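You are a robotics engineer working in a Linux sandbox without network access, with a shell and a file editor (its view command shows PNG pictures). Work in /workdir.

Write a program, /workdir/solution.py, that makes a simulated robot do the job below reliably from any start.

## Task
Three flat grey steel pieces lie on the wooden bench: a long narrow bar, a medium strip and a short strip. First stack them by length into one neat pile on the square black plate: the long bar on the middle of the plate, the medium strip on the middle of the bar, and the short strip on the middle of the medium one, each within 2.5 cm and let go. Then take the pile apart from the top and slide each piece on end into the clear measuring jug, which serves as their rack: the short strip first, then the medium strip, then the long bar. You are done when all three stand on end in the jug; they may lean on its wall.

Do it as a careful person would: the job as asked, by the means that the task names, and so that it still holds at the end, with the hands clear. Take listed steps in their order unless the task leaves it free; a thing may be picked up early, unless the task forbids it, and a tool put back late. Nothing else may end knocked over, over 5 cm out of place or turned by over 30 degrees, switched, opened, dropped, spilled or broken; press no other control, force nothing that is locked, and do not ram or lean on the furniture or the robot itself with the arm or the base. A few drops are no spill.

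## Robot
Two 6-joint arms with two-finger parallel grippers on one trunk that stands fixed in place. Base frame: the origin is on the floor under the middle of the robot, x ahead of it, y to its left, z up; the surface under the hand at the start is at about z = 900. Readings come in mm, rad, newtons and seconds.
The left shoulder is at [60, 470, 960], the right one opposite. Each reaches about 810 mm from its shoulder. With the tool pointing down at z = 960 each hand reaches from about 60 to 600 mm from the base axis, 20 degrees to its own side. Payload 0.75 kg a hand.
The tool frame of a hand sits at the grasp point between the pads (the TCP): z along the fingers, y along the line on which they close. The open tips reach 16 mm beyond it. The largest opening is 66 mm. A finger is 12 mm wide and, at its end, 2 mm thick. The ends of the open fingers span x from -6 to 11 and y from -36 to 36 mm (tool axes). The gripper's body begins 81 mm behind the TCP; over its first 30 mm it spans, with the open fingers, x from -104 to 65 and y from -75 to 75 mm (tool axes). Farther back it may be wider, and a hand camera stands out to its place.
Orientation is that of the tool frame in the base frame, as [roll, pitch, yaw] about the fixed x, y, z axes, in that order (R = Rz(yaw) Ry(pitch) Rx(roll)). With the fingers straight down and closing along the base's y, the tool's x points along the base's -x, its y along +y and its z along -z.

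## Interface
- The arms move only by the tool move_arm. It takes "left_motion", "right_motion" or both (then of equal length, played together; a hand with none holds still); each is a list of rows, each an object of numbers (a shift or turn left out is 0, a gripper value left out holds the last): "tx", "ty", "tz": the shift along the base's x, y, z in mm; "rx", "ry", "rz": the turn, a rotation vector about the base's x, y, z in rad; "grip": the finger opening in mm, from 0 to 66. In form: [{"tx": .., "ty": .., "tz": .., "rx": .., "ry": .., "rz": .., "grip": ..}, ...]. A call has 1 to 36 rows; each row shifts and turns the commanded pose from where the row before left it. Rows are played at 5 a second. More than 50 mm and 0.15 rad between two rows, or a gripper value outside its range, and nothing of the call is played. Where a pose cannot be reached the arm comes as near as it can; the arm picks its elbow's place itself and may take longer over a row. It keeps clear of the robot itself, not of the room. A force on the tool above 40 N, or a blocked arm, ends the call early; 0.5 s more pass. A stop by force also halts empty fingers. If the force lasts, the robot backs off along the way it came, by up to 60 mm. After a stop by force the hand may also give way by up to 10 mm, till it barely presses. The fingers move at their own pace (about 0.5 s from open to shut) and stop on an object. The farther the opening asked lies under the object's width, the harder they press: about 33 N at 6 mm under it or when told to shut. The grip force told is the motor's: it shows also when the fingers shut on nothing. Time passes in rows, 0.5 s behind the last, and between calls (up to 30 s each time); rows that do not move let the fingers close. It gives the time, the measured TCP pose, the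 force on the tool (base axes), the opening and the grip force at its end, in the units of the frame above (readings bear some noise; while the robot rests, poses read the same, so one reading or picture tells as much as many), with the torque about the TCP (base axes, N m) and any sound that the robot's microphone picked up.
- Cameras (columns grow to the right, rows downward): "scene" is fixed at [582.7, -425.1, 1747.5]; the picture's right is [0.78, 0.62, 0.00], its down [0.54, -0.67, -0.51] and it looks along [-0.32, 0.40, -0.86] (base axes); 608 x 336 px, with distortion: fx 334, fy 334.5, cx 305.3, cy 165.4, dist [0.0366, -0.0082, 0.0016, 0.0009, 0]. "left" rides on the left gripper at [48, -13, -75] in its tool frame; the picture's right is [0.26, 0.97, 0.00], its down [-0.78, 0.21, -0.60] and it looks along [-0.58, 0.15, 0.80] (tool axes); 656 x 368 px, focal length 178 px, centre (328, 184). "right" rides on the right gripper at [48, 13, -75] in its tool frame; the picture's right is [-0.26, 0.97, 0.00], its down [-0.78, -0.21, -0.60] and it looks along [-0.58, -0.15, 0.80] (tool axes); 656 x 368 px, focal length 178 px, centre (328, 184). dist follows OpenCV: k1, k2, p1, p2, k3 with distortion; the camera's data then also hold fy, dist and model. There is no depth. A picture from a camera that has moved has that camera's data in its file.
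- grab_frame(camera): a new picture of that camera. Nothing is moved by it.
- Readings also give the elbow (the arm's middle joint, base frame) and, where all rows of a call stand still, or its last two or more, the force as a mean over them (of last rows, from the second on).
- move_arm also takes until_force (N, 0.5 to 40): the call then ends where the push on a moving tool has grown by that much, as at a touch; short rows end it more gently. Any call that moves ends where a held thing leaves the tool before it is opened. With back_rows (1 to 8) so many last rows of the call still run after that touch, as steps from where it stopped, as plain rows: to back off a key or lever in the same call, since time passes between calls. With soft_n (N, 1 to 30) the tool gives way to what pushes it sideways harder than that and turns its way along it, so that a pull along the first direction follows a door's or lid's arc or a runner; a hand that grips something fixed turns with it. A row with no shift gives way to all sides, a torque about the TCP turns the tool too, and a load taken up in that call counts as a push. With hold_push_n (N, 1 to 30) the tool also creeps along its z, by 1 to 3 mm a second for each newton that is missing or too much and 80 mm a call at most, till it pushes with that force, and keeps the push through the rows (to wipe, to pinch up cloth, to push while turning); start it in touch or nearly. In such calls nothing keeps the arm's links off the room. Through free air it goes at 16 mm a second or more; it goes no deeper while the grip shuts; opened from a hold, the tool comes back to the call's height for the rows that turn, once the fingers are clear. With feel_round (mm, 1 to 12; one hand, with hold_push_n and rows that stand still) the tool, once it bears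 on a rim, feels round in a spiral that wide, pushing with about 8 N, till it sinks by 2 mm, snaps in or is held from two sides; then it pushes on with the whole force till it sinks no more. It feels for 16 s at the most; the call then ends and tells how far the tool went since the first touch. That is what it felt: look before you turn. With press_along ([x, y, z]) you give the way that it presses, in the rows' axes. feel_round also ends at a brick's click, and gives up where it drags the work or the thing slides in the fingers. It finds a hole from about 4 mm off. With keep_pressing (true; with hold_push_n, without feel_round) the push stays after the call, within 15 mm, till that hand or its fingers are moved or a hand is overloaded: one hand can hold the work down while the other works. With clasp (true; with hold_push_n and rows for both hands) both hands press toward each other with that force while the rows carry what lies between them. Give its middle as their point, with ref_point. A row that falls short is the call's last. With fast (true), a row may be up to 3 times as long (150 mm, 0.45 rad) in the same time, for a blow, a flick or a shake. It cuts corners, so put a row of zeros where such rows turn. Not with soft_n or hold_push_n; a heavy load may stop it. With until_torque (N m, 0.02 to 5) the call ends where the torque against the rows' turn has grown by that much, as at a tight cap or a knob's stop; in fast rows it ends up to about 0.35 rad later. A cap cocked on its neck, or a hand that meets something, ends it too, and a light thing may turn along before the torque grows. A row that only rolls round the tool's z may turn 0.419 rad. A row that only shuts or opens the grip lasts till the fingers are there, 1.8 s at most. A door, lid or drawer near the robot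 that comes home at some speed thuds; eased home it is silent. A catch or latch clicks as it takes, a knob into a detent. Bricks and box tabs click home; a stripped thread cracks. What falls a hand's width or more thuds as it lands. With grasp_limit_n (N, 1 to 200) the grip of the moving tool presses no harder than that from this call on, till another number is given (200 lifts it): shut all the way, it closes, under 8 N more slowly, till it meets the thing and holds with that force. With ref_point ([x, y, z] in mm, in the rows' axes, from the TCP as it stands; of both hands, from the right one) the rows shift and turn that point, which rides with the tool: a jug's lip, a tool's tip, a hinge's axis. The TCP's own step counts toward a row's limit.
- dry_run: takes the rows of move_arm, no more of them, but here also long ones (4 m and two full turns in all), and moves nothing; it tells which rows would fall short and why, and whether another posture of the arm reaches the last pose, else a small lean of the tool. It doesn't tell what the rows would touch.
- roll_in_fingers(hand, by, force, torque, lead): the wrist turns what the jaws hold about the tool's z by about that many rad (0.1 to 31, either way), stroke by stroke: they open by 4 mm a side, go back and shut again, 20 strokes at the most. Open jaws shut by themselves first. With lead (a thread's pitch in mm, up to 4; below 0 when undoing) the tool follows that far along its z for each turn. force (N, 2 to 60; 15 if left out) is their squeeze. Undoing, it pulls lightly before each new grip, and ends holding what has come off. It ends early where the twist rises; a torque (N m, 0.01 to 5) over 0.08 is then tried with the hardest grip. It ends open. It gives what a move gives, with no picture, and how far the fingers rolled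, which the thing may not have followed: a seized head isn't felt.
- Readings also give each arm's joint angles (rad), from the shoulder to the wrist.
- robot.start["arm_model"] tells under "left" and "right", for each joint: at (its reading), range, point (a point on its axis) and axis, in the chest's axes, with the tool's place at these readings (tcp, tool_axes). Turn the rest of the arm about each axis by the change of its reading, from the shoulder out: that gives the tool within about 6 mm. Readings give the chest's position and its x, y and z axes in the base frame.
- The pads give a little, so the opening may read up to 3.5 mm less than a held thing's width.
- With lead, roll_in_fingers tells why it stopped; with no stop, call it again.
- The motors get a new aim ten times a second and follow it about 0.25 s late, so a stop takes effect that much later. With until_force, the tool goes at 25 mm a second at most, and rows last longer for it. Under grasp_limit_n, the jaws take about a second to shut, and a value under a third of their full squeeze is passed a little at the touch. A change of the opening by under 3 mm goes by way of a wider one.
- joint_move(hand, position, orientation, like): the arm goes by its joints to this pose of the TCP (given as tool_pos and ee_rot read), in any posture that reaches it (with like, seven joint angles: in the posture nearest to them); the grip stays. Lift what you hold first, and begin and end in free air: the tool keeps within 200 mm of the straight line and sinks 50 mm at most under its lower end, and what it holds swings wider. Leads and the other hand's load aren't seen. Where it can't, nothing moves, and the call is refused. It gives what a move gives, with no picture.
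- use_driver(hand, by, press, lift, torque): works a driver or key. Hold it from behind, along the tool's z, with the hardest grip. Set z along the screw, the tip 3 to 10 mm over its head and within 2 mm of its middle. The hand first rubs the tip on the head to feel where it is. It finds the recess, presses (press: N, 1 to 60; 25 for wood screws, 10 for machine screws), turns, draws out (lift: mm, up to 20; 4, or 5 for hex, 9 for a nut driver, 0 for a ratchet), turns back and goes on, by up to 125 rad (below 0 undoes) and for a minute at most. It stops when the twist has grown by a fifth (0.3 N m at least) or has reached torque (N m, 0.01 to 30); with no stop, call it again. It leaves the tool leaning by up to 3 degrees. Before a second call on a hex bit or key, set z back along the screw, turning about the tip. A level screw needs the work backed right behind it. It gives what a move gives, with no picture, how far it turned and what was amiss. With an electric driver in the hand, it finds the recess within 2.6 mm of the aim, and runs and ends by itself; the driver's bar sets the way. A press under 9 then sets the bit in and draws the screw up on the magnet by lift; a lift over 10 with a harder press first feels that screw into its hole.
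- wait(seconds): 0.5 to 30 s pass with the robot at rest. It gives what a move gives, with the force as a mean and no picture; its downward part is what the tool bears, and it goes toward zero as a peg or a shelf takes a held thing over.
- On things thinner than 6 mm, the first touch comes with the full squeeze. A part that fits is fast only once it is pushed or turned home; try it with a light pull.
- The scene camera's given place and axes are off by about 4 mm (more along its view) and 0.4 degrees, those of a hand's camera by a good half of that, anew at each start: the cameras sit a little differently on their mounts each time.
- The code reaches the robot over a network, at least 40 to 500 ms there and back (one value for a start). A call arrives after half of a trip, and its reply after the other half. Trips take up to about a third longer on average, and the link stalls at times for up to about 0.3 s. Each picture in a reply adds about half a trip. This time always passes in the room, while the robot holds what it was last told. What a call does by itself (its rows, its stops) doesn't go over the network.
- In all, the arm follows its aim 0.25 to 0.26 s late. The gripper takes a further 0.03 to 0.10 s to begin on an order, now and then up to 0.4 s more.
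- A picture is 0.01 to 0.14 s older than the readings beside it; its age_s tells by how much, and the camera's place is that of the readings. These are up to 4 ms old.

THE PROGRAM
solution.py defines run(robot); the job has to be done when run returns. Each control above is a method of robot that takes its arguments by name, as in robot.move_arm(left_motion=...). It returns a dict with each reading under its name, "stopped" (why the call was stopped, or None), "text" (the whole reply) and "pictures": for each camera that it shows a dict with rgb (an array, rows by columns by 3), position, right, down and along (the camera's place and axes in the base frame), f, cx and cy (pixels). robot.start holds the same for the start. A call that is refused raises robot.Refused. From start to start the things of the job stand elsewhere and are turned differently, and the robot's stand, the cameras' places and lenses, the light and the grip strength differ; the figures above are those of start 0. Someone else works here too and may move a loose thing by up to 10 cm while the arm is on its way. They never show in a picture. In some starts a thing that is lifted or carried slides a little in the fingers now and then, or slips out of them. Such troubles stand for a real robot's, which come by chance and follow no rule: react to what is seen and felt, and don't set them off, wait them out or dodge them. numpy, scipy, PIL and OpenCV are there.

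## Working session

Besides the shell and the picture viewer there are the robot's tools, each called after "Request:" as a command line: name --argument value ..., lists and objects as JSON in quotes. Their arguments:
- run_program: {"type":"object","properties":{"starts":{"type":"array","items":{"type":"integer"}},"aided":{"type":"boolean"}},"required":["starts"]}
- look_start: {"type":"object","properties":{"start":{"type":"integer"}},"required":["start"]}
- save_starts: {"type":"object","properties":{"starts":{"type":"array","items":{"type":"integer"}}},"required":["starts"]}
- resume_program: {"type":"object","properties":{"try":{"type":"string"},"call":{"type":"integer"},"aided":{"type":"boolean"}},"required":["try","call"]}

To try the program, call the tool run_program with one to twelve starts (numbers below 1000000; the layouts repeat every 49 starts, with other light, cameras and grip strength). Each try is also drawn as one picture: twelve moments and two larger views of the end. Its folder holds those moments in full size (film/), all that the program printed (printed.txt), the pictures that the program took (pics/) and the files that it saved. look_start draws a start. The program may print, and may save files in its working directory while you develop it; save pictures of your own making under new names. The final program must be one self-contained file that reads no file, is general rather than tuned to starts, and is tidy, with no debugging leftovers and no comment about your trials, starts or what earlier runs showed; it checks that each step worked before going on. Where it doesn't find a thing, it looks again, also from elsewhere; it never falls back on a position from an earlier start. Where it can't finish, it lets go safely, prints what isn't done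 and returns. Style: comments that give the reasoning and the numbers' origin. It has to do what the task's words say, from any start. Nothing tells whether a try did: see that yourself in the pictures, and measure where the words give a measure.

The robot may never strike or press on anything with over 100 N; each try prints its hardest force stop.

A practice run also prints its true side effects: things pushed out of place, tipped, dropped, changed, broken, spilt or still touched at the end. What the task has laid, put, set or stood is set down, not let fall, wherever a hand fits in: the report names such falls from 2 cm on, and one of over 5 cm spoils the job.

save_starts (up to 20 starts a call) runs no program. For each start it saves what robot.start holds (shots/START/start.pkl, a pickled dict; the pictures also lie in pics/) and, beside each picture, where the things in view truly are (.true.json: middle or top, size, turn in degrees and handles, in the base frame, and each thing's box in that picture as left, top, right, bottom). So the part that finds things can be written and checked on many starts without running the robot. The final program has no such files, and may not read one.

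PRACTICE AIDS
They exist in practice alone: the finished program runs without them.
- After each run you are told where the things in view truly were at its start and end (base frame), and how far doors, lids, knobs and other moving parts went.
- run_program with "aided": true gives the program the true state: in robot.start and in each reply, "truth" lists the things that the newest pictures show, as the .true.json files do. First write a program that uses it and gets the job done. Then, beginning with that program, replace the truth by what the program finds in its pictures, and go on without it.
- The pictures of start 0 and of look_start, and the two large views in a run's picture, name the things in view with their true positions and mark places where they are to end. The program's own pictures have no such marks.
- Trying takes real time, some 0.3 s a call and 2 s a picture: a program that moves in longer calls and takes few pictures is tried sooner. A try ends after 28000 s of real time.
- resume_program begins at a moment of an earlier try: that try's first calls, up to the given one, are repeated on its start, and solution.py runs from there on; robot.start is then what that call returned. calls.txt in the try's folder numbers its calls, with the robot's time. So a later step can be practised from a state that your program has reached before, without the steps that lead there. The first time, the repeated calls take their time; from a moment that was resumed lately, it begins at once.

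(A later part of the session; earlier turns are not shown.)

```bash
cd /workdir; ls; ls src; wc -l src/*; cat src/p1.py
```

```text
dev
dv.py
e1.py
e2.py
e3.py
e4.py
e5.py
exp_common.py
feas.py
fit0.py
fit1.py
ft.py
kin.py
mont.py
pics
runs
shots
solution.py
src
start0
t1.py
t2.py
t3.py
t4.py
t5.py
t6.py
tab.py
p1.py
p2.py
p3.py
  217 src/p1.py
  646 src/p2.py
  352 src/p3.py
 1215 total
"""Stack three steel pieces on the plate, then stand them on end in the jug.

Units are mm and rad in the robot's base frame; a pose is a 4 x 4 matrix.

The arms' readings are off by millimetres and degrees, so every picture is used twice: the edges
of the things correct both their places and a model of those errors (class World). All motion is
planned in true poses and turned into readings at the last moment (class Hand).

The pieces are too flat to be gripped from the side and too heavy to be held level by one end.
So each is pinched near one end, that end is raised, and the piece swivels between the fingertips
under its own weight until it hangs; then it is clamped and lowered to the jug's floor.
"""
import cv2
import numpy as np
from scipy.optimize import least_squares, linprog
from scipy.spatial.transform import Rotation

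DEG = np.pi / 180
UP = np.array([0.0, 0.0, 1.0])
BENCH = 900.0
# The part of the bench that is searched (x from, x to, y from, y to): all that the arms can reach.
AREA = (230.0, 740.0, -560.0, 600.0)

BAR, MEDIUM, SHORT, PLATE, JUG = "long bar", "medium strip", "short strip", "plate", "jug"
PIECES = (BAR, MEDIUM, SHORT)
THINGS = PIECES + (PLATE, JUG)
# Length, width and thickness.
SIZE = {BAR: (220, 30, 10), MEDIUM: (150, 50, 8), SHORT: (120, 50, 8), PLATE: (140, 140, 6)}
# The jug is a cone; its handle and its spout stand out on opposite sides.
JUG_FLOOR, JUG_RIM, WATER_LEVEL = 904.0, 1045.0, 968.5
FOOT_RADIUS, RIM_RADIUS, WALL, HANDLE_REACH, SPOUT_REACH = 50.5, 60.0, 2.5, 101.0, 72.0
# The middle line of the handle: radius, height and half its width.
HANDLE = np.array([[68, 1035, 12], [77, 1035, 12], [86, 1032, 11], [93, 1025, 10], [96, 1012, 9], [96, 998, 8],
                   [96, 984, 8], [96, 970, 7], [95, 956, 6], [95, 942, 5]], float)
BEARINGS = np.arange(72) * 5 * DEG

OPEN = 66.0
# Cross-sections of a finger: tool z, x from and to, and from and to outward of the pad's plane.
FINGER = np.array([[16, -2, 8, 0, 2], [-20, -12, 16, 1, 17], [-42, -14, 22, 3, 23],
                   [-55, -17, 28, 5, 26], [-70, -17, 24, 5, 26], [-100, -30, 21, 5, 26]], float)
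# The outline of an open fingertip as its own camera sees it: tool x, outward of the pad, tool z.
FINGERTIP = np.array([[15.4, 17.2, -20], [8, 2, 16.2], [8, 0, 16.2], [-1.8, 0, 16.2], [-14.3, 3.3, -20]])


class Stuck(Exception):
    """A step cannot be done as things stand; the text says why."""


# ---------------------------------------------------------------------------------- geometry

def turn(axis, angle):
    """Rotation matrices about axis 0, 1 or 2, for any array of angles."""
    angle = np.asarray(angle, float)
    i, j = (axis + 1) % 3, (axis + 2) % 3
    R = np.zeros(angle.shape + (3, 3))
    R[..., axis, axis] = 1
    R[..., i, i] = R[..., j, j] = np.cos(angle)
    R[..., j, i] = np.sin(angle)
    R[..., i, j] = -R[..., j, i]
    return R


def pose(R, p):
    p = np.asarray(p, float)
    T = np.zeros(np.broadcast_shapes(R.shape[:-2], p.shape[:-1]) + (4, 4))
    T[..., :3, :3], T[..., :3, 3], T[..., 3, 3] = R, p, 1
    return T


def carry(T, points):
    """Points (k, 3) given in the frames T (..., 4, 4), as (..., k, 3) in the outer frame."""
    return points @ np.swapaxes(T[..., :3, :3], -1, -2) + T[..., None, :3, 3]


def nudged(T, twist):
    """T shifted by twist[:3] and turned about its own origin by twist[3:], in the outer axes."""
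    R = cv2.Rodrigues(np.array(twist[3:], float))[0]
    return pose(R @ T[..., :3, :3], T[..., :3, 3] + twist[:3])


def shifted(T, shift):
    return pose(T[..., :3, :3], T[..., :3, 3] + shift)


def heading(yaw):
    yaw = np.asarray(yaw, float)
    return np.stack([np.cos(yaw), np.sin(yaw), 0 * yaw], -1)


def wrap(angle, period=2 * np.pi):
    return (angle + period / 2) % period - period / 2


def length(vectors):
    return np.sqrt((np.asarray(vectors) ** 2).sum(-1))


def grid(*axes):
    """All combinations of the values given, as one flat array for each axis."""
    return [a.ravel() for a in np.meshgrid(*[np.asarray(a, float) for a in axes], indexing="ij")]


def block(x, y, z, counts=(2, 2, 2)):
    """Points that fill a box given by its three ranges."""
    return np.stack(grid(*[np.linspace(*r, n) for r, n in zip((x, y, z), counts)]), -1)


def body(name, counts=(2, 2, 2), grown=0.0):
    """Points of a flat thing in its own frame, which lies in its middle with x along it."""
    return block(*[(-s / 2 - grown, s / 2 + grown) for s in SIZE[name]], counts)


def hand_pose(point, yaw, tilt, anchor=(0.0, 0.0, 0.0)):
    """The tool pose that has the tool point `anchor` at `point`.

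    The fingers close level and across the heading `yaw`; they point down and, by `tilt`, ahead.
    """
    R = turn(2, yaw) @ turn(1, -np.asarray(tilt)) @ np.diag([-1.0, 1.0, -1.0])
    return pose(R, point - (R @ np.asarray(anchor, float)[..., None])[..., 0])


def yaw_and_tilt(T):
    return np.arctan2(-T[..., 0, 1], T[..., 1, 1]), np.arctan2(-T[..., 2, 0], -T[..., 2, 2])


def finger_sections(opening, side):
    """The corners of one finger's cross-sections, in the tool frame."""
    return np.array([[[x, side * (opening / 2 + y), z] for x in (x0, x1) for y in (y0, y1)]
                     for z, x0, x1, y0, y1 in FINGER])


def tip_height(T):
    """The height of the fingertips' lowest corner."""
    return carry(T, FINGERTIP[2:4])[..., 2].min(-1)


class Arm:
    """The kinematics of an arm: waist, rise of the upper arm, elbow, roll, wrist bend, spin."""

    TOOL_ON_LINK = np.array([[0.0, 0, 1], [0, 1, 0], [-1, 0, 0]])

    def __init__(self, side, start):
        model = start["arm_model"][side]
        points = np.array(model["point"], float)
        self.side = side
        self.shoulder = points[1] + start["chest position"]
        self.upper, self.fore = length(points[3] - points[1]), length(points[5] - points[3])
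        self.hand = length(np.array(model["tcp"]) - points[5])
        self.mount = np.linalg.inv(self.reading(start)) @ camera_pose(start["pictures"][side])

    def reading(self, reply):
        R = Rotation.from_euler("xyz", reply[self.side + "_ee_rot"]).as_matrix()
        return pose(R, reply[self.side + "_tool_pos"])

    def bearing(self, point):
        return np.arctan2(point[..., 1] - self.shoulder[1], point[..., 0] - self.shoulder[0])

    def wrist(self, T):
        return T[..., :3, 3] - self.hand * T[..., :3, 2]

    def elbow(self, q):
        return self.shoulder + self.upper * (turn(2, q[..., 0]) @ turn(1, -q[..., 1]))[..., 0]

    def joints(self, T):
        """Joint angles for tool poses; a wrist out of reach gives a straight elbow."""
        to_wrist = self.wrist(T) - self.shoulder
        span, a, b = length(to_wrist), self.upper, self.fore
        waist = np.arctan2(to_wrist[..., 1], to_wrist[..., 0])
        rise = (np.arcsin(to_wrist[..., 2] / span)
                + np.arccos(np.clip((a * a + span ** 2 - b * b) / (2 * a * span), -1, 1)))
        elbow = np.arccos(np.clip((span ** 2 - a * a - b * b) / (2 * a * b), -1, 1))
        M = turn(1, rise - elbow) @ turn(2, -waist) @ T[..., :3, :3] @ self.TOOL_ON_LINK.T
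        return np.stack([waist, rise, elbow, np.arctan2(M[..., 1, 0], -M[..., 2, 0]),
                         np.arccos(np.clip(M[..., 0, 0], -1, 1)),
                         np.arctan2(M[..., 0, 1], M[..., 0, 2])], -1)

    def tool(self, q):
        fore = turn(2, q[..., 0]) @ turn(1, q[..., 2] - q[..., 1])
        link = fore @ turn(0, q[..., 3]) @ turn(1, q[..., 4]) @ turn(0, q[..., 5])
        return pose(link @ self.TOOL_ON_LINK,
                    self.elbow(q) + self.fore * fore[..., 0] + self.hand * link[..., 0])


def camera_pose(data):
    left, _, right = np.linalg.svd(np.array([data["right"], data["down"], data["along"]], float).T)
    return pose(left @ right, data["position"])


class Held:
    """A piece between the fingertips, which leaves it three freedoms in the pads' plane.

    `swing` is the angle from the fingers' direction to the piece's far end, toward the camera's
    side; `ahead` and `above` place the piece's middle from the fingertips, along it and across it.
    """

    TIPS = np.array([5.0, 0.0, 13.0])

    def __init__(self, name, swing, ahead, above):
        self.name, self.swing, self.ahead, self.above = name, swing, ahead, above
        along = np.stack([np.sin(swing), 0 * swing, np.cos(swing)], -1)
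        normal = np.stack([-np.cos(swing), 0 * swing, np.sin(swing)], -1)
        axes = np.stack([along, np.cross(normal, along), normal], -1)
        self.frame = pose(axes, self.TIPS + along * np.asarray(ahead)[..., None]
                          + normal * np.asarray(above)[..., None])

    @classmethod
    def between(cls, name, tool, piece):
        """The hold of fingers at the pose `tool` on a piece at the pose `piece`."""
        relative = np.linalg.inv(tool) @ piece
        along = relative[:3, 0] * np.sign(relative[1, 1])
        offset = relative[:3, 3] - cls.TIPS
        return cls(name, np.arctan2(along[0], along[2]), offset @ along, offset @ relative[:3, 2])

    @property
    def foot(self):
        """The middle of the far end, in the tool frame."""
        return self.frame[:3, 3] + self.frame[:3, 0] * SIZE[self.name][0] / 2
```

```bash
cd /workdir; cat src/p2.py
```

```text
# ------------------------------------------------------------------------------------ seeing

# Scores of a search: enough to confirm a thing where it was expected, and to take it to be elsewhere.
LIKELY, SURE = 0.45, 0.7


def sample(image, pixels):
    """The image's values at pixels (..., 2), interpolated."""
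    flat = np.asarray(pixels, np.float32).reshape(-1, 2)
    padded = np.zeros((-(-max(len(flat), 1) // 1024) * 1024, 2), np.float32)  # OpenCV wants short rows
    padded[:len(flat)] = flat
    values = cv2.remap(image, padded.reshape(-1, 1024, 2), None, cv2.INTER_LINEAR,
                       borderMode=cv2.BORDER_REPLICATE)
    return values.reshape(len(padded), -1)[:len(flat)].reshape(pixels.shape[:-1] + image.shape[2:])


def tint(rgb):
    return np.log((rgb[..., 0] + 4) / (rgb[..., 2] + 4))


def shade(rgb):
    return np.log(rgb.mean(-1) + 10)


class Picture:
    """One picture, with the hand's pose, opening and load if a hand's camera took it."""

    def __init__(self, source, data, opening=OPEN, held=None):
        self.source, self.opening, self.held = source, opening, held
        self.told = camera_pose(data)
        self.focal = np.array([data["f"], data.get("fy", data["f"])], float)
        self.centre = np.array([data["cx"], data["cy"]], float)
        self.distortion = data.get("dist")
        self.rgb = cv2.GaussianBlur(np.asarray(data["rgb"], np.float32), (0, 0), 0.6)
        self.wood = 0.0

    def pixels(self, camera, points):
        local = (points - camera[:3, 3]) @ camera[:3, :3]
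        # Points behind the camera or far to its side land well outside the picture.
        xy = local[..., :2] / np.maximum(local[..., 2:], 0.02 * length(local)[..., None])
        if self.distortion is not None:
            k1, k2, p1, p2, k3 = self.distortion
            x, y = xy[..., 0], xy[..., 1]
            r2 = np.minimum(x * x + y * y, 1.5)
            gain = 1 + r2 * (k1 + r2 * (k2 + r2 * k3))
            xy = np.stack([x * gain + 2 * p1 * x * y + p2 * (r2 + 2 * x * x),
                           y * gain + 2 * p2 * x * y + p1 * (r2 + 2 * y * y)], -1)
        return xy * self.focal + self.centre

    def blind(self, camera, shapes, margin):
        """1 on the picture's border and within `margin` pixels of the convex shapes, else 0."""
        mask = np.zeros(self.rgb.shape[:2], np.uint8)
        for points in shapes:
            if ((points - camera[:3, 3]) @ camera[:3, 2]).max() > 0:
                cv2.fillConvexPoly(mask, cv2.convexHull(self.pixels(camera, points).astype(np.int32)), 1)
        mask = cv2.dilate(mask, np.ones((2 * margin + 1,) * 2, np.uint8))
        mask[:2] = mask[-2:] = mask[:, :2] = mask[:, -2:] = 1
        return mask.astype(np.float32)

    def grey(self, rgb):
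        """0 for wood, 1 for steel, water and the plate.

        Steel may look anything from dark to white, but its tint stays 0.35 to 0.7 under the wood's,
        whatever the light's colour.
        """
        return np.clip((self.wood - tint(rgb) - 0.14) / 0.2, 0, 1)

    def grey_edge(self, inner, outer):
        """1 where something grey ends, either on wood or on another shade of grey."""
        a, b = self.grey(inner), self.grey(outer)
        return a - b + a * b * 0.8 * np.clip(np.abs(shade(outer) - shade(inner)) / 0.25, 0, 1)

    @staticmethod
    def water_edge(inner, outer):
        """Glass greys the wood a little and water more, so any rise of the tint counts."""
        return np.clip((tint(outer) - tint(inner)) / 0.15, -1, 1)

    @staticmethod
    def black_edge(inner, outer):
        return np.clip((shade(outer) - shade(inner)) / 0.8, 0, 1) * (inner.mean(-1) < 70)

    @staticmethod
    def any_edge(inner, outer):
        return np.clip(np.hypot(shade(outer) - shade(inner), tint(outer) - tint(inner)) / 0.3, 0, 1)

    def snap(self, pixels, normals, reach, contrast, blind):
        """Find short edges near where they are expected, along their normals.

        `pixels` (n, k, 2) lie along each edge. Returns each edge's offset in pixels, its contrast,
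        and whether it is in view.
        """
        offsets = np.arange(-reach - 4, reach + 4.01, 0.5)
        probes = pixels[:, None] + offsets[:, None, None] * normals[:, None, None]
        profile = sample(self.rgb, probes).mean(2)
        hidden = sample(blind, probes).max(2) > 0.2
        rows, near = np.arange(len(pixels))[:, None], slice(8, -8)
        # First by the kind of edge, 1.5 px to either side; of equal ones the nearest wins.
        strength = np.where(hidden[:, 4:-12] | hidden[:, 12:-4], 0,
                            contrast(profile[:, 5:-11], profile[:, 11:-5]))
        smooth = cv2.blur(strength.astype(np.float32), (3, 1))
        best = 8 + np.argmax(smooth - 0.2 * np.abs(offsets[near]) / reach, 1)[:, None]
        # Then to a part of a pixel, where the colour changes fastest from the one side's to the other's.
        mix = np.stack([profile.mean(-1), 2 * (profile[..., 0] - profile[..., 2])], -1)
        change = mix[rows, best + 5] - mix[rows, best - 5]
        around = best + np.arange(-3, 4)
        slope = ((mix[rows, around + 1] - mix[rows, around - 1]) * change).sum(-1)
        weight = np.maximum(slope - 0.5 * slope.max(1, keepdims=True), 0) + 1e-9
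        return ((weight * offsets[around]).sum(1) / weight.sum(1), strength[rows, best - 8][:, 0],
                ~hidden[:, len(offsets) // 2 - 5:len(offsets) // 2 + 6].any(1))


class Outline:
    """Short stretches of a thing's edges, in the thing's own frame."""

    def __init__(self, name, lines, contrast, step):
        """`lines` holds each edge's two ends and a direction out of the thing."""
        self.name, self.contrast = name, contrast
        points, outward, edge = [], [], []
        for index, (a, b, out) in enumerate(lines):
            count = max(1, round(length(b - a) / step))
            shares = np.linspace(0, 1, 4 * count + 4)[2:-2].reshape(count, 4, 1)
            points.append(a + shares * (b - a))
            outward += [out] * count
            edge += [index] * count
        self.points, self.outward, self.edge = np.concatenate(points), np.array(outward), np.array(edge)

    def seen(self, picture, camera, frame):
        """The stretches' pixels and their outward normals in the picture."""
        points = carry(frame, self.points)
        pixels = picture.pixels(camera, points)
        along = pixels[:, -1] - pixels[:, 0]
        normals = along[:, ::-1] * [-1, 1] / (length(along)[:, None] + 1e-9)
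        out = picture.pixels(camera, points[:, 0] + self.outward @ frame[:3, :3].T) - pixels[:, 0]
        return pixels, normals * np.sign((out * normals).sum(1))[:, None]


def rectangle(name, heights):
    """The four edges of a flat thing, far end first, at the given heights in its frame."""
    half = np.array(SIZE[name]) / 2
    lines = []
    for out, z in zip(heading(np.arange(4) * np.pi / 2), heights):
        middle, across = out * half + UP * z, np.cross(UP, out) * half
        lines.append((middle - across, middle + across, out))
    return lines


def jug_radius(z):
    return FOOT_RADIUS + (RIM_RADIUS - FOOT_RADIUS) * (z - BENCH) / (JUG_RIM - BENCH)


def ring(radius, z, count=16):
    return heading(np.arange(count) * 2 * np.pi / count) * radius + UP * z


def water_outline(eye, count):
    """The silhouette of the jug's water for cameras at `eye` (..., 3) from the jug's axis.

    The glass itself hardly shows. Returns points (..., count, 3) and the directions out of it.
    """
    out = ring(1.0, 0.0, count)
    top, foot = ring(jug_radius(WATER_LEVEL) - 2, WATER_LEVEL, count), ring(FOOT_RADIUS, BENCH + 2, count)
    eye = eye[..., None, :]
    shadow = eye + (top - eye) * (eye[..., 2:] - BENCH) / np.maximum(eye[..., 2:] - WATER_LEVEL, 1)
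    return np.where(((shadow - foot) * out).sum(-1, keepdims=True) > 0, top, foot), out


class World:
    """Where the things are and how the cameras and arms err, as one Gaussian estimate."""

    def __init__(self, arms):
        self.arms = arms
        # Standard deviations. An arm errs by offsets of its joints (mostly the wrist's), by a
        # shift as a whole, and by a rest that changes as it moves; its camera sits a little off.
        spreads = {"scene": [5.0] * 3 + [0.007] * 3}
        for side in arms:
            spreads[side, "joints"] = [0.015, 0.012, 0.015, 0.05, 0.04, 0.05]
            spreads[side, "shift"] = [8.0] * 3
            spreads[side, "rest"] = [2.0] * 3 + [0.005] * 3
            spreads[side, "mount"] = [2.3] * 3 + [0.0045] * 3
        spreads.update({name: [1.0] * 3 for name in THINGS})
        ends = np.cumsum([len(s) for s in spreads.values()])
        self.slot = {key: np.arange(end - len(s), end) for (key, s), end in zip(spreads.items(), ends)}
        self.spread = np.concatenate(list(spreads.values()))
        self.state, self.covariance = np.zeros(len(self.spread)), np.diag(self.spread ** 2)
        self.lying = {}      # known things, each after those it lies on: its height and slopes
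        self.readings = {}   # each arm's pose as last read
        self.looked_from = {}
        self.handle_votes = np.zeros(len(BEARINGS))

    # -- poses

    def true_pose(self, side, reading, state=None):
        state, arm = self.state if state is None else state, self.arms[side]
        T = arm.tool(arm.joints(reading) + state[self.slot[side, "joints"]])
        return nudged(shifted(T, state[self.slot[side, "shift"]]), state[self.slot[side, "rest"]])

    def joints(self, side, T):
        """The joint readings at which the hand truly is at the poses T."""
        T = shifted(nudged(T, -self.state[self.slot[side, "rest"]]), -self.state[self.slot[side, "shift"]])
        return self.arms[side].joints(T) - self.state[self.slot[side, "joints"]]

    def camera(self, picture, state=None):
        state, side = self.state if state is None else state, picture.source
        if side == "scene":
            return nudged(picture.told, state[self.slot[side]])
        mount = self.arms[side].mount
        return (self.true_pose(side, picture.told @ np.linalg.inv(mount), state)
                @ nudged(mount, state[self.slot[side, "mount"]]))

    def tool(self, picture, state=None):
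        side = picture.source
        return self.true_pose(side, picture.told @ np.linalg.inv(self.arms[side].mount), state)

    def place(self, name):
        """A thing's x, y and yaw."""
        return self.state[self.slot[name]].copy()

    def frame(self, name, state=None):
        x, y, yaw = (self.state if state is None else state)[self.slot[name]]
        if name == JUG:
            return pose(np.eye(3), [x, y, 0])
        return self.lying_frame(name, (x, y, yaw), self.lying[name])

    @staticmethod
    def lying_frame(name, place, rest):
        R = turn(2, place[2]) @ turn(1, -rest[1]) @ turn(0, rest[2])
        return pose(R, [place[0], place[1], rest[0] + SIZE[name][2] / 2])

    def flat_things(self, but=()):
        return [name for name in self.lying if name != JUG and name not in but]

    def gap(self, name, points):
        """How far points lie outside a flat thing, seen from above; below 0 inside it."""
        x, y, yaw = self.place(name)
        beyond = np.abs((points[..., :2] - [x, y]) @ turn(2, yaw)[:2, :2]) - np.array(SIZE[name][:2]) / 2
        return length(np.maximum(beyond, 0)) + np.minimum(beyond.max(-1), 0)

    def ground(self, points, but=(), margin=0.0):
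        """The height of what lies at, or within `margin` of, the points."""
        height = np.full(points.shape[:-1], BENCH)
        for name in self.flat_things(but):
            top = self.lying[name][0] + SIZE[name][2]
            height = np.where(self.gap(name, points) < margin, np.maximum(height, top), height)
        return height

    def resting(self, name, place):
        """How a flat thing comes to rest there: as low as what lies under it allows."""
        local = body(name, (23, 5, 1), -2.0)
        heights = self.ground(carry(pose(turn(2, place[2]), [*place[:2], 0]), local), [name])
        if name == PLATE or np.ptp(heights) == 0:
            return np.array([BENCH if name == PLATE else heights[0], 0, 0])
        return linprog([1, 0, 0], -np.c_[np.ones(len(local)), local[:, :2]], -heights, bounds=(None, None)).x

    def put(self, name, place, spread=6.0):
        """Forget where a thing was, and take it to be at `place` within `spread`."""
        slot = self.slot[name]
        self.state[slot] = place
        self.covariance[slot] = self.covariance[:, slot] = 0
        self.covariance[slot, slot] = np.square([spread, spread, spread / 100])
        self.lying[name] = None if name == JUG else self.resting(name, place)

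    def lying_on(self, name):
        """The pieces that lie on a flat thing."""
        order = self.flat_things()
        return [other for other in order[order.index(name) + 1:] if other != PLATE
                and self.lying[other][0] > self.lying[name][0] + 1
                and self.gap(name, carry(self.frame(other), body(other, (12, 3, 1)))).min() < -2]

    # -- what a picture can show

    def arm_shapes(self, side):
        """Convex shapes that enclose an arm."""
        arm, T = self.arms[side], self.true_pose(side, self.readings[side])
        joints = [arm.shoulder - 60 * UP, arm.elbow(arm.joints(T)), arm.wrist(T)]
        ball = np.concatenate([ring(42, 0, 8), ring(30, 30, 4), ring(30, -30, 4)])
        links = [np.concatenate([a + ball, b + ball]) for a, b in zip(joints, joints[1:])]
        return links + [carry(T, part) for part in (
            block((-30, 30), (-75, 75), (-70, -120)), block((-104, 65), (-28, 28), (-70, -140)),
            block((-45, 45), (-35, 35), (-100, -215)),
            np.concatenate([finger_sections(OPEN, s)[:4].reshape(-1, 3) for s in (-1, 1)]))]

    def blind(self, picture, name, state=None):
        """Where in the picture the robot or other things may hide the named thing."""
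        camera = self.camera(picture, state)
        shapes = [s for side in self.arms if side != picture.source for s in self.arm_shapes(side)]
        if picture.source != "scene":
            tool = self.tool(picture, state)
            for side in (-1, 1):
                sections = carry(tool, finger_sections(picture.opening, side))
                shapes += [np.concatenate(pair) for pair in zip(sections, sections[1:])]
            if picture.held:
                shapes.append(carry(tool @ picture.held.frame, body(picture.held.name, (12, 2, 2), 2.0)))
        mask = picture.blind(camera, shapes, 4)
        shapes = []
        if name != JUG and JUG in self.lying:
            shapes.append(carry(self.frame(JUG, state), np.concatenate(
                [ring(jug_radius(z), z) for z in (BENCH, WATER_LEVEL)])))
        if name == JUG:
            shapes += [carry(self.frame(other, state), body(other)) for other in self.flat_things()]
        if name in self.flat_things():
            shapes += [carry(self.frame(other, state), body(other)) for other in self.lying_on(name)]
< truncated lines 304-397 >
...share of its outline that was found.
        """
        outlines = [self.outline(picture, name) for name in self.lying]
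        if picture.source != "scene" and picture.opening > OPEN - 3:
            outlines.append(self.fingertips(picture))
        found, covariance = {}, self.covariance
        for reach in (8, 5, 3, 2):
            used, offsets, normals, groups, chosen, found = [], [], [], [], [], {}
            for outline in outlines:
                pixels, normal = self.view(picture, outline, state)
                blind = self.blind(picture, outline.name, state) if outline.name else picture.blind(None, [], 0)
                offset, strength, shown = picture.snap(pixels, normal, reach, outline.contrast, blind)
                shown &= length(pixels[:, -1] - pixels[:, 0]) > 1.5
                good = shown & (strength > 0.45)
                if shown.sum() >= 4:
                    found[outline.name] = good.sum() / shown.sum()
                if found.get(outline.name, 0) >= 0.5:
                    used.append(outline)
                    chosen.append(good)
                    offsets.append(offset)
                    normals.append(normal)
                    groups.append(100 * len(used) + outline.edge * (outline.name != JUG))
            if not used:
                break
            good = np.concatenate(chosen)
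            offsets, normals, groups = (np.concatenate(v)[good] for v in (offsets, normals, groups))
            H = np.einsum("ni,nij->nj", normals, self.sensitivity(picture, used, state)[good])
            innovation = offsets + H @ (state - self.state)
            # A stretch is good to half a pixel, and those of one edge share as much again.
            # Those that the fit leaves far off count for less.
            shared = H @ self.covariance @ H.T + 0.4 ** 2 * (groups[:, None] == groups)
            left = offsets * 0.5
            for _ in range(4):
                inverse = np.linalg.inv(shared + np.diag(0.5 ** 2 * (1 + (left / (0.25 * reach)) ** 2) ** 2))
                gain = self.covariance @ H.T @ inverse
                state = self.state + gain @ innovation
                left = innovation - H @ (state - self.state)
            covariance = self.covariance - gain @ H @ self.covariance
        if used:
            self.state, self.covariance = state, (covariance + covariance.T) / 2
        return found

    def feel(self, side, height):
        """Learn from a touch that the fingertips are at this height, within a millimetre."""
        def tips(state):
            return tip_height(self.true_pose(side, self.readings[side], state))

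        H = np.array([tips(self.state + 1e-4 * e) - tips(self.state) for e in np.eye(len(self.state))]) / 1e-4
        gain = self.covariance @ H / (H @ self.covariance @ H + 1.0)
        self.state = self.state + gain * (height - tips(self.state))
        self.covariance = self.covariance - np.outer(gain, H @ self.covariance)

    # -- searching

    def search_flat(self, picture, name, area, height, prefer=None):
        """The best place for a flat thing whose top is at `height`, with its score.

        The picture is warped to a view from above, in which each side of the rectangle is scored
        by the share of it that is an edge. A side that is hidden scores a little, so a whole
        rectangle gets 1, one with a hidden end about 0.7 and one with a wrong end under 0.5.
        """
        camera, middle = self.camera(picture), np.array([area[0] + area[1], area[2] + area[3]]) / 2
        grain = length(camera[:3, 3] - [*middle, height]) / picture.focal[0]
        cell, skip = (2.0, 1) if grain < 1.2 else (2.0, 2) if grain < 2 else (3.0, 2)
        half = np.array(SIZE[name][:2]) / 2 / cell
        count = int(np.hypot(area[1] - area[0], area[3] - area[2]) / cell + 2 * half[0]) + 8
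        steps = (np.arange(count) - (count - 1) / 2) * cell
        points = np.stack(np.meshgrid(steps + middle[0], steps + middle[1], [height]), -1)[:, :, 0]
        pixels = picture.pixels(camera, points)
        rgb, shown = sample(picture.rgb, pixels), sample(self.blind(picture, name), pixels) < 0.2
        allowed = (np.abs(points[..., :2] - middle) <= [(area[1] - area[0]) / 2, (area[3] - area[2]) / 2]).all(-1)
        bonus = np.where(allowed, 0.0, -9.0)
        for other in self.flat_things([name]):
            if other != PLATE and self.lying[other][0] + SIZE[other][2] > height - 4:
                bonus -= 9 * (self.gap(other, points) < 0)
        if prefer is not None:
            bonus -= 0.1 * np.minimum(length(points[..., :2] - prefer[:2]) / 15, 1)
        plan = np.dstack([picture.grey(rgb), shade(rgb), shown, bonus]).astype(np.float32)

        def score(yaw):
            warp = cv2.getRotationMatrix2D(((count - 1) / 2,) * 2, float(yaw / DEG), 1)
            grey, light, seen, extra = cv2.split(cv2.warpAffine(plan, warp, (count, count), borderValue=(0, 0, 0, -9)))
            sides, views = [], []
            for axis, reach, span in ((1, half[0], half[1]), (0, half[1], half[0])):
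                (a, b), (light_a, light_b), (seen_a, seen_b) = (
                    (np.roll(v, skip, axis), np.roll(v, -skip - 1, axis)) for v in (grey, light, seen))
                both = (seen_a * seen_b > 0.9).astype(np.float32)
                step = a * b * 0.8 * np.minimum(np.abs(light_a - light_b) / 0.25, 1)
                box = (1, int(2 * span) - 2 | 1) if axis else (int(2 * span) - 2 | 1, 1)
                view = cv2.blur(both, box)
                for sign in (1, -1):
                    move = -int(round(sign * reach - 0.5))
                    views.append(np.roll(view, move, axis))
                    sides.append(np.roll(cv2.blur((sign * (a - b) + step) * both, box), move, axis)
                                 + 0.45 * (1 - views[-1]))
            inside = cv2.blur(np.where(seen > 0.9, grey, 0.8), (int(2 * half[0]) - 4 | 1, int(2 * half[1]) - 4 | 1))
            total = 0.125 * sum(sides) + 0.5 * np.minimum.reduce(sides) - (1 - inside) + extra
            row, column = np.unravel_index(np.argmax(total), total.shape)
            xy = middle + turn(2, yaw)[:2, :2] @ [steps[column], steps[row]]
            return float(total[row, column]), (xy[0], xy[1], yaw)

        first = 0 if prefer is None else prefer[2]
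        best = max(score(first + a * DEG) for a in range(0, 90 if name == PLATE else 180, 4))
        return max(score(best[1][2] + a * DEG) for a in (-2, -1, 0, 1, 2))

    def search_jug(self, picture, area):
        """The best place for the jug, scored like a flat thing by the outline of its water."""
        camera, blind = self.camera(picture), self.blind(picture, JUG)

        def score(x, y):
            axes = np.stack([x, y, 0 * x], -1)
            taken = self.ground(axes, margin=FOOT_RADIUS - 15) > BENCH
            points, out = water_outline(camera[:3, 3] - axes, 24)
            inner, outer = (picture.pixels(camera, axes[:, None] + points + 5 * s * out) for s in (-1, 1))
            shown = sample(blind, inner) + sample(blind, outer) < 0.2
            inside = sample(picture.rgb, inner)
            edge = picture.water_edge(inside, sample(picture.rgb, outer))
            # Against a grey background the water has no outline, and wood is no water.
            shown &= picture.grey(sample(picture.rgb, picture.pixels(camera, axes[:, None] + points + 14 * out))) < 0.95
            edge = np.where(shown, edge - (picture.grey(inside) < 0.15), 0.25)
            total = edge.mean(1) - taken
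            best = np.argmax(total)
            return float(total[best]), (x[best], y[best], 0.0)

        _, (x, y, _) = score(*grid(np.arange(area[0], area[1], 5), np.arange(area[2], area[3], 5)))
        return score(*grid(x + np.arange(-5, 6), y + np.arange(-5, 6)))

    def vote_handle(self, picture):
        """Add this picture's evidence on the handle: a band that is greyer than both its sides."""
        camera, axis = self.camera(picture), self.frame(JUG)[:3, 3]
        points = axis + heading(BEARINGS)[:, None] * HANDLE[:, :1] + UP * HANDLE[:, 1:2]
        pixels = picture.pixels(camera, points)
        along = np.gradient(pixels, axis=1)
        normals = along[..., ::-1] * [-1, 1] / (length(along)[..., None] + 1e-9)
        # The handle is a flat strap, some 8 mm thick.
        wide = picture.pixels(camera, points + heading(BEARINGS + np.pi / 2)[:, None] * HANDLE[:, 2:]) - pixels
        scale = picture.focal[0] / length(points - camera[:3, 3])
        reach = (np.abs((wide * normals).sum(-1)) + 7 * scale + 1)[..., None] * normals
        glass = carry(self.frame(JUG), np.concatenate([ring(jug_radius(z), z) for z in (BENCH, JUG_RIM)]))
        blind = np.maximum(self.blind(picture, JUG), picture.blind(camera, [glass], 0))
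        probes = np.stack([pixels, pixels - reach, pixels + reach])
        smooth = cv2.GaussianBlur(picture.rgb, (0, 0), 0.8)
        middle, left, right = tint(sample(smooth, probes))
        shown = (sample(blind, probes).max(0) < 0.2) & (np.minimum(left, right) > picture.wood - 0.25)
        self.handle_votes += (shown * np.clip((np.minimum(left, right) - middle - 0.04) / 0.06, -1, 1)).sum(1)

    def handle_bearings(self):
        """Which bearings the handle may have, as far as the pictures tell."""
        return self.handle_votes > self.handle_votes.max() - 5

    def relocate(self, picture, name):
        """Search the picture for a thing: around its place if it has one, else on the whole bench.

        Returns the score and the place.
        """
        known = name in self.lying
        x, y, _ = place = self.place(name)
        # Someone may have moved it by 10 cm.
        area = (x - 115, x + 115, y - 115, y + 115) if known else AREA
        if name == JUG:
            return self.search_jug(picture, area)
        if name == PLATE:
            return self.search_flat(picture, name, area, BENCH + SIZE[name][2] / 2, place if known else None)
        if known:
            best = self.search_flat(picture, name, area, self.lying[name][0] + SIZE[name][2], place)
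            if best[0] > SURE or self.lying[name][0] == BENCH:
                return best
        else:
            best = self.search_flat(picture, name, area, BENCH + SIZE[name][2])
        # It may lie higher or lower than thought: on the bench, or on any other thing.
        for other in self.flat_things([name]):
            if best[0] < SURE:
                x, y, _ = self.place(other)
                top = self.lying[other][0] + SIZE[other][2]
                best = max(best, self.search_flat(picture, name, (x - 90, x + 90, y - 90, y + 90), top + SIZE[name][2]))
        if known:
            best = max(best, self.search_flat(picture, name, area, BENCH + SIZE[name][2]))
        return best

    def moved_to(self, name, place):
        """Take note that a thing lies elsewhere; what lay on it is taken to have gone along."""
        old = self.place(name)
        riders = self.lying_on(name) if name in self.flat_things() else []
        turned = wrap(place[2] - old[2], np.pi / 2 if name == PLATE else np.pi)
        for thing in [name] + riders:
            self.lying.pop(thing, None)
        self.put(name, place, 15.0)
        if name == PLATE:
            self.lying = {PLATE: self.lying[PLATE], **self.lying}
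        for rider in riders:
            self.put(rider, np.array(place) * [1, 1, 0] + turn(2, turned) @ (self.place(rider) - old * [1, 1, 0]) + UP * turned)
        if name == JUG and length((old - place)[:2]) > 20:
            self.handle_votes[:] = 0

    def study(self, picture, wanted):
        """Learn from a picture, and search it for the wanted things.

        Returns the share of the outline found for each thing in view, and the wanted things seen.
        """
        self.prepare(picture)
        before, kept = (self.state.copy(), self.covariance.copy()), True
        found, seen = self.refine(picture, self.align(picture)), set()
        for name in wanted:
            score, place = self.relocate(picture, name)
            step = self.place(name) - place
            stayed = (name in self.lying and length(step[:2]) < 6 + length(self.camera(picture)[:3, 3] - self.frame(name)[:3, 3]) / 150
                      and abs(wrap(step[2], np.pi / 2 if name == PLATE else np.pi)) < 5 * DEG)
            if stayed and score > LIKELY:
                seen.add(name)
            elif score > (SURE if name != JUG else LIKELY + 0.1):
                if kept:  # the fit so far has used a wrong place
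                    self.state, self.covariance = before
                    kept = False
                self.moved_to(name, place)
                seen.add(name)
        if not kept:
            found = self.refine(picture, self.align(picture))
        if found.get(JUG, 0) >= 0.5:
            self.vote_handle(picture)
        return found, seen

    def gauge(self, picture, held, swings):
        """How a piece hangs in the fingers, or None if the picture does not show it."""
        name = held.name
        camera, blind = np.linalg.inv(self.tool(picture)) @ self.camera(picture), self.blind(picture, None)
        # The hand's camera sees the underside's long edges, and both edges of the end it holds.
        under, over = (rectangle(name, [z * SIZE[name][2] / 2] * 4) for z in (-1, 1))
        outline = Outline(name, [under[1], under[3], under[2], over[2]], picture.any_edge, 12)
        swing, ahead, above = grid(swings, held.ahead + np.arange(-14, 31, 2), held.above + np.array([-3, 0, 3]))
        frames = Held(name, swing, ahead, above).frame
        middles = outline.points.mean(1)
        inner, outer = (picture.pixels(camera, carry(frames, middles + 1.5 * s * outline.outward)) for s in (-1, 1))
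        contrast = picture.any_edge(sample(picture.rgb, inner), sample(picture.rgb, outer))
        best = np.argmax(np.where(sample(blind, inner) + sample(blind, outer) < 0.2, contrast, 0.4).sum(1))

        def view(v):
            return outline.seen(picture, camera, nudged(Held(name, *v[:3]).frame, [0, v[3], 0, v[4], 0, v[5]]))

        spread = np.array([0.3, 10, 2, 1, 0.02, 0.02])
        prior = np.array([swing[best], ahead[best], held.above, 0, 0, 0])
        fit = np.array([swing[best], ahead[best], above[best], 0, 0, 0])
        for reach in (4, 3, 2):
            pixels, normals = view(fit)
            offsets, strength, shown = picture.snap(pixels, normals, reach, outline.contrast, blind)
            good = shown & (strength > 0.45) & (outline.edge != 2)
            goal = pixels.mean(1) + offsets[:, None] * normals
            fit = least_squares(lambda v: np.r_[((view(v)[0].mean(1) - goal) * normals).sum(1)[good] / 0.5, (v - prior) / spread],
                                fit, x_scale=spread, loss="soft_l1").x
        sides = [(good & (outline.edge == k)).sum() for k in (0, 1)]
        return Held(name, *fit[:3]) if min(sides) >= 2 and good.sum() > 0.5 * (shown & (outline.edge != 2)).sum() else None
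```

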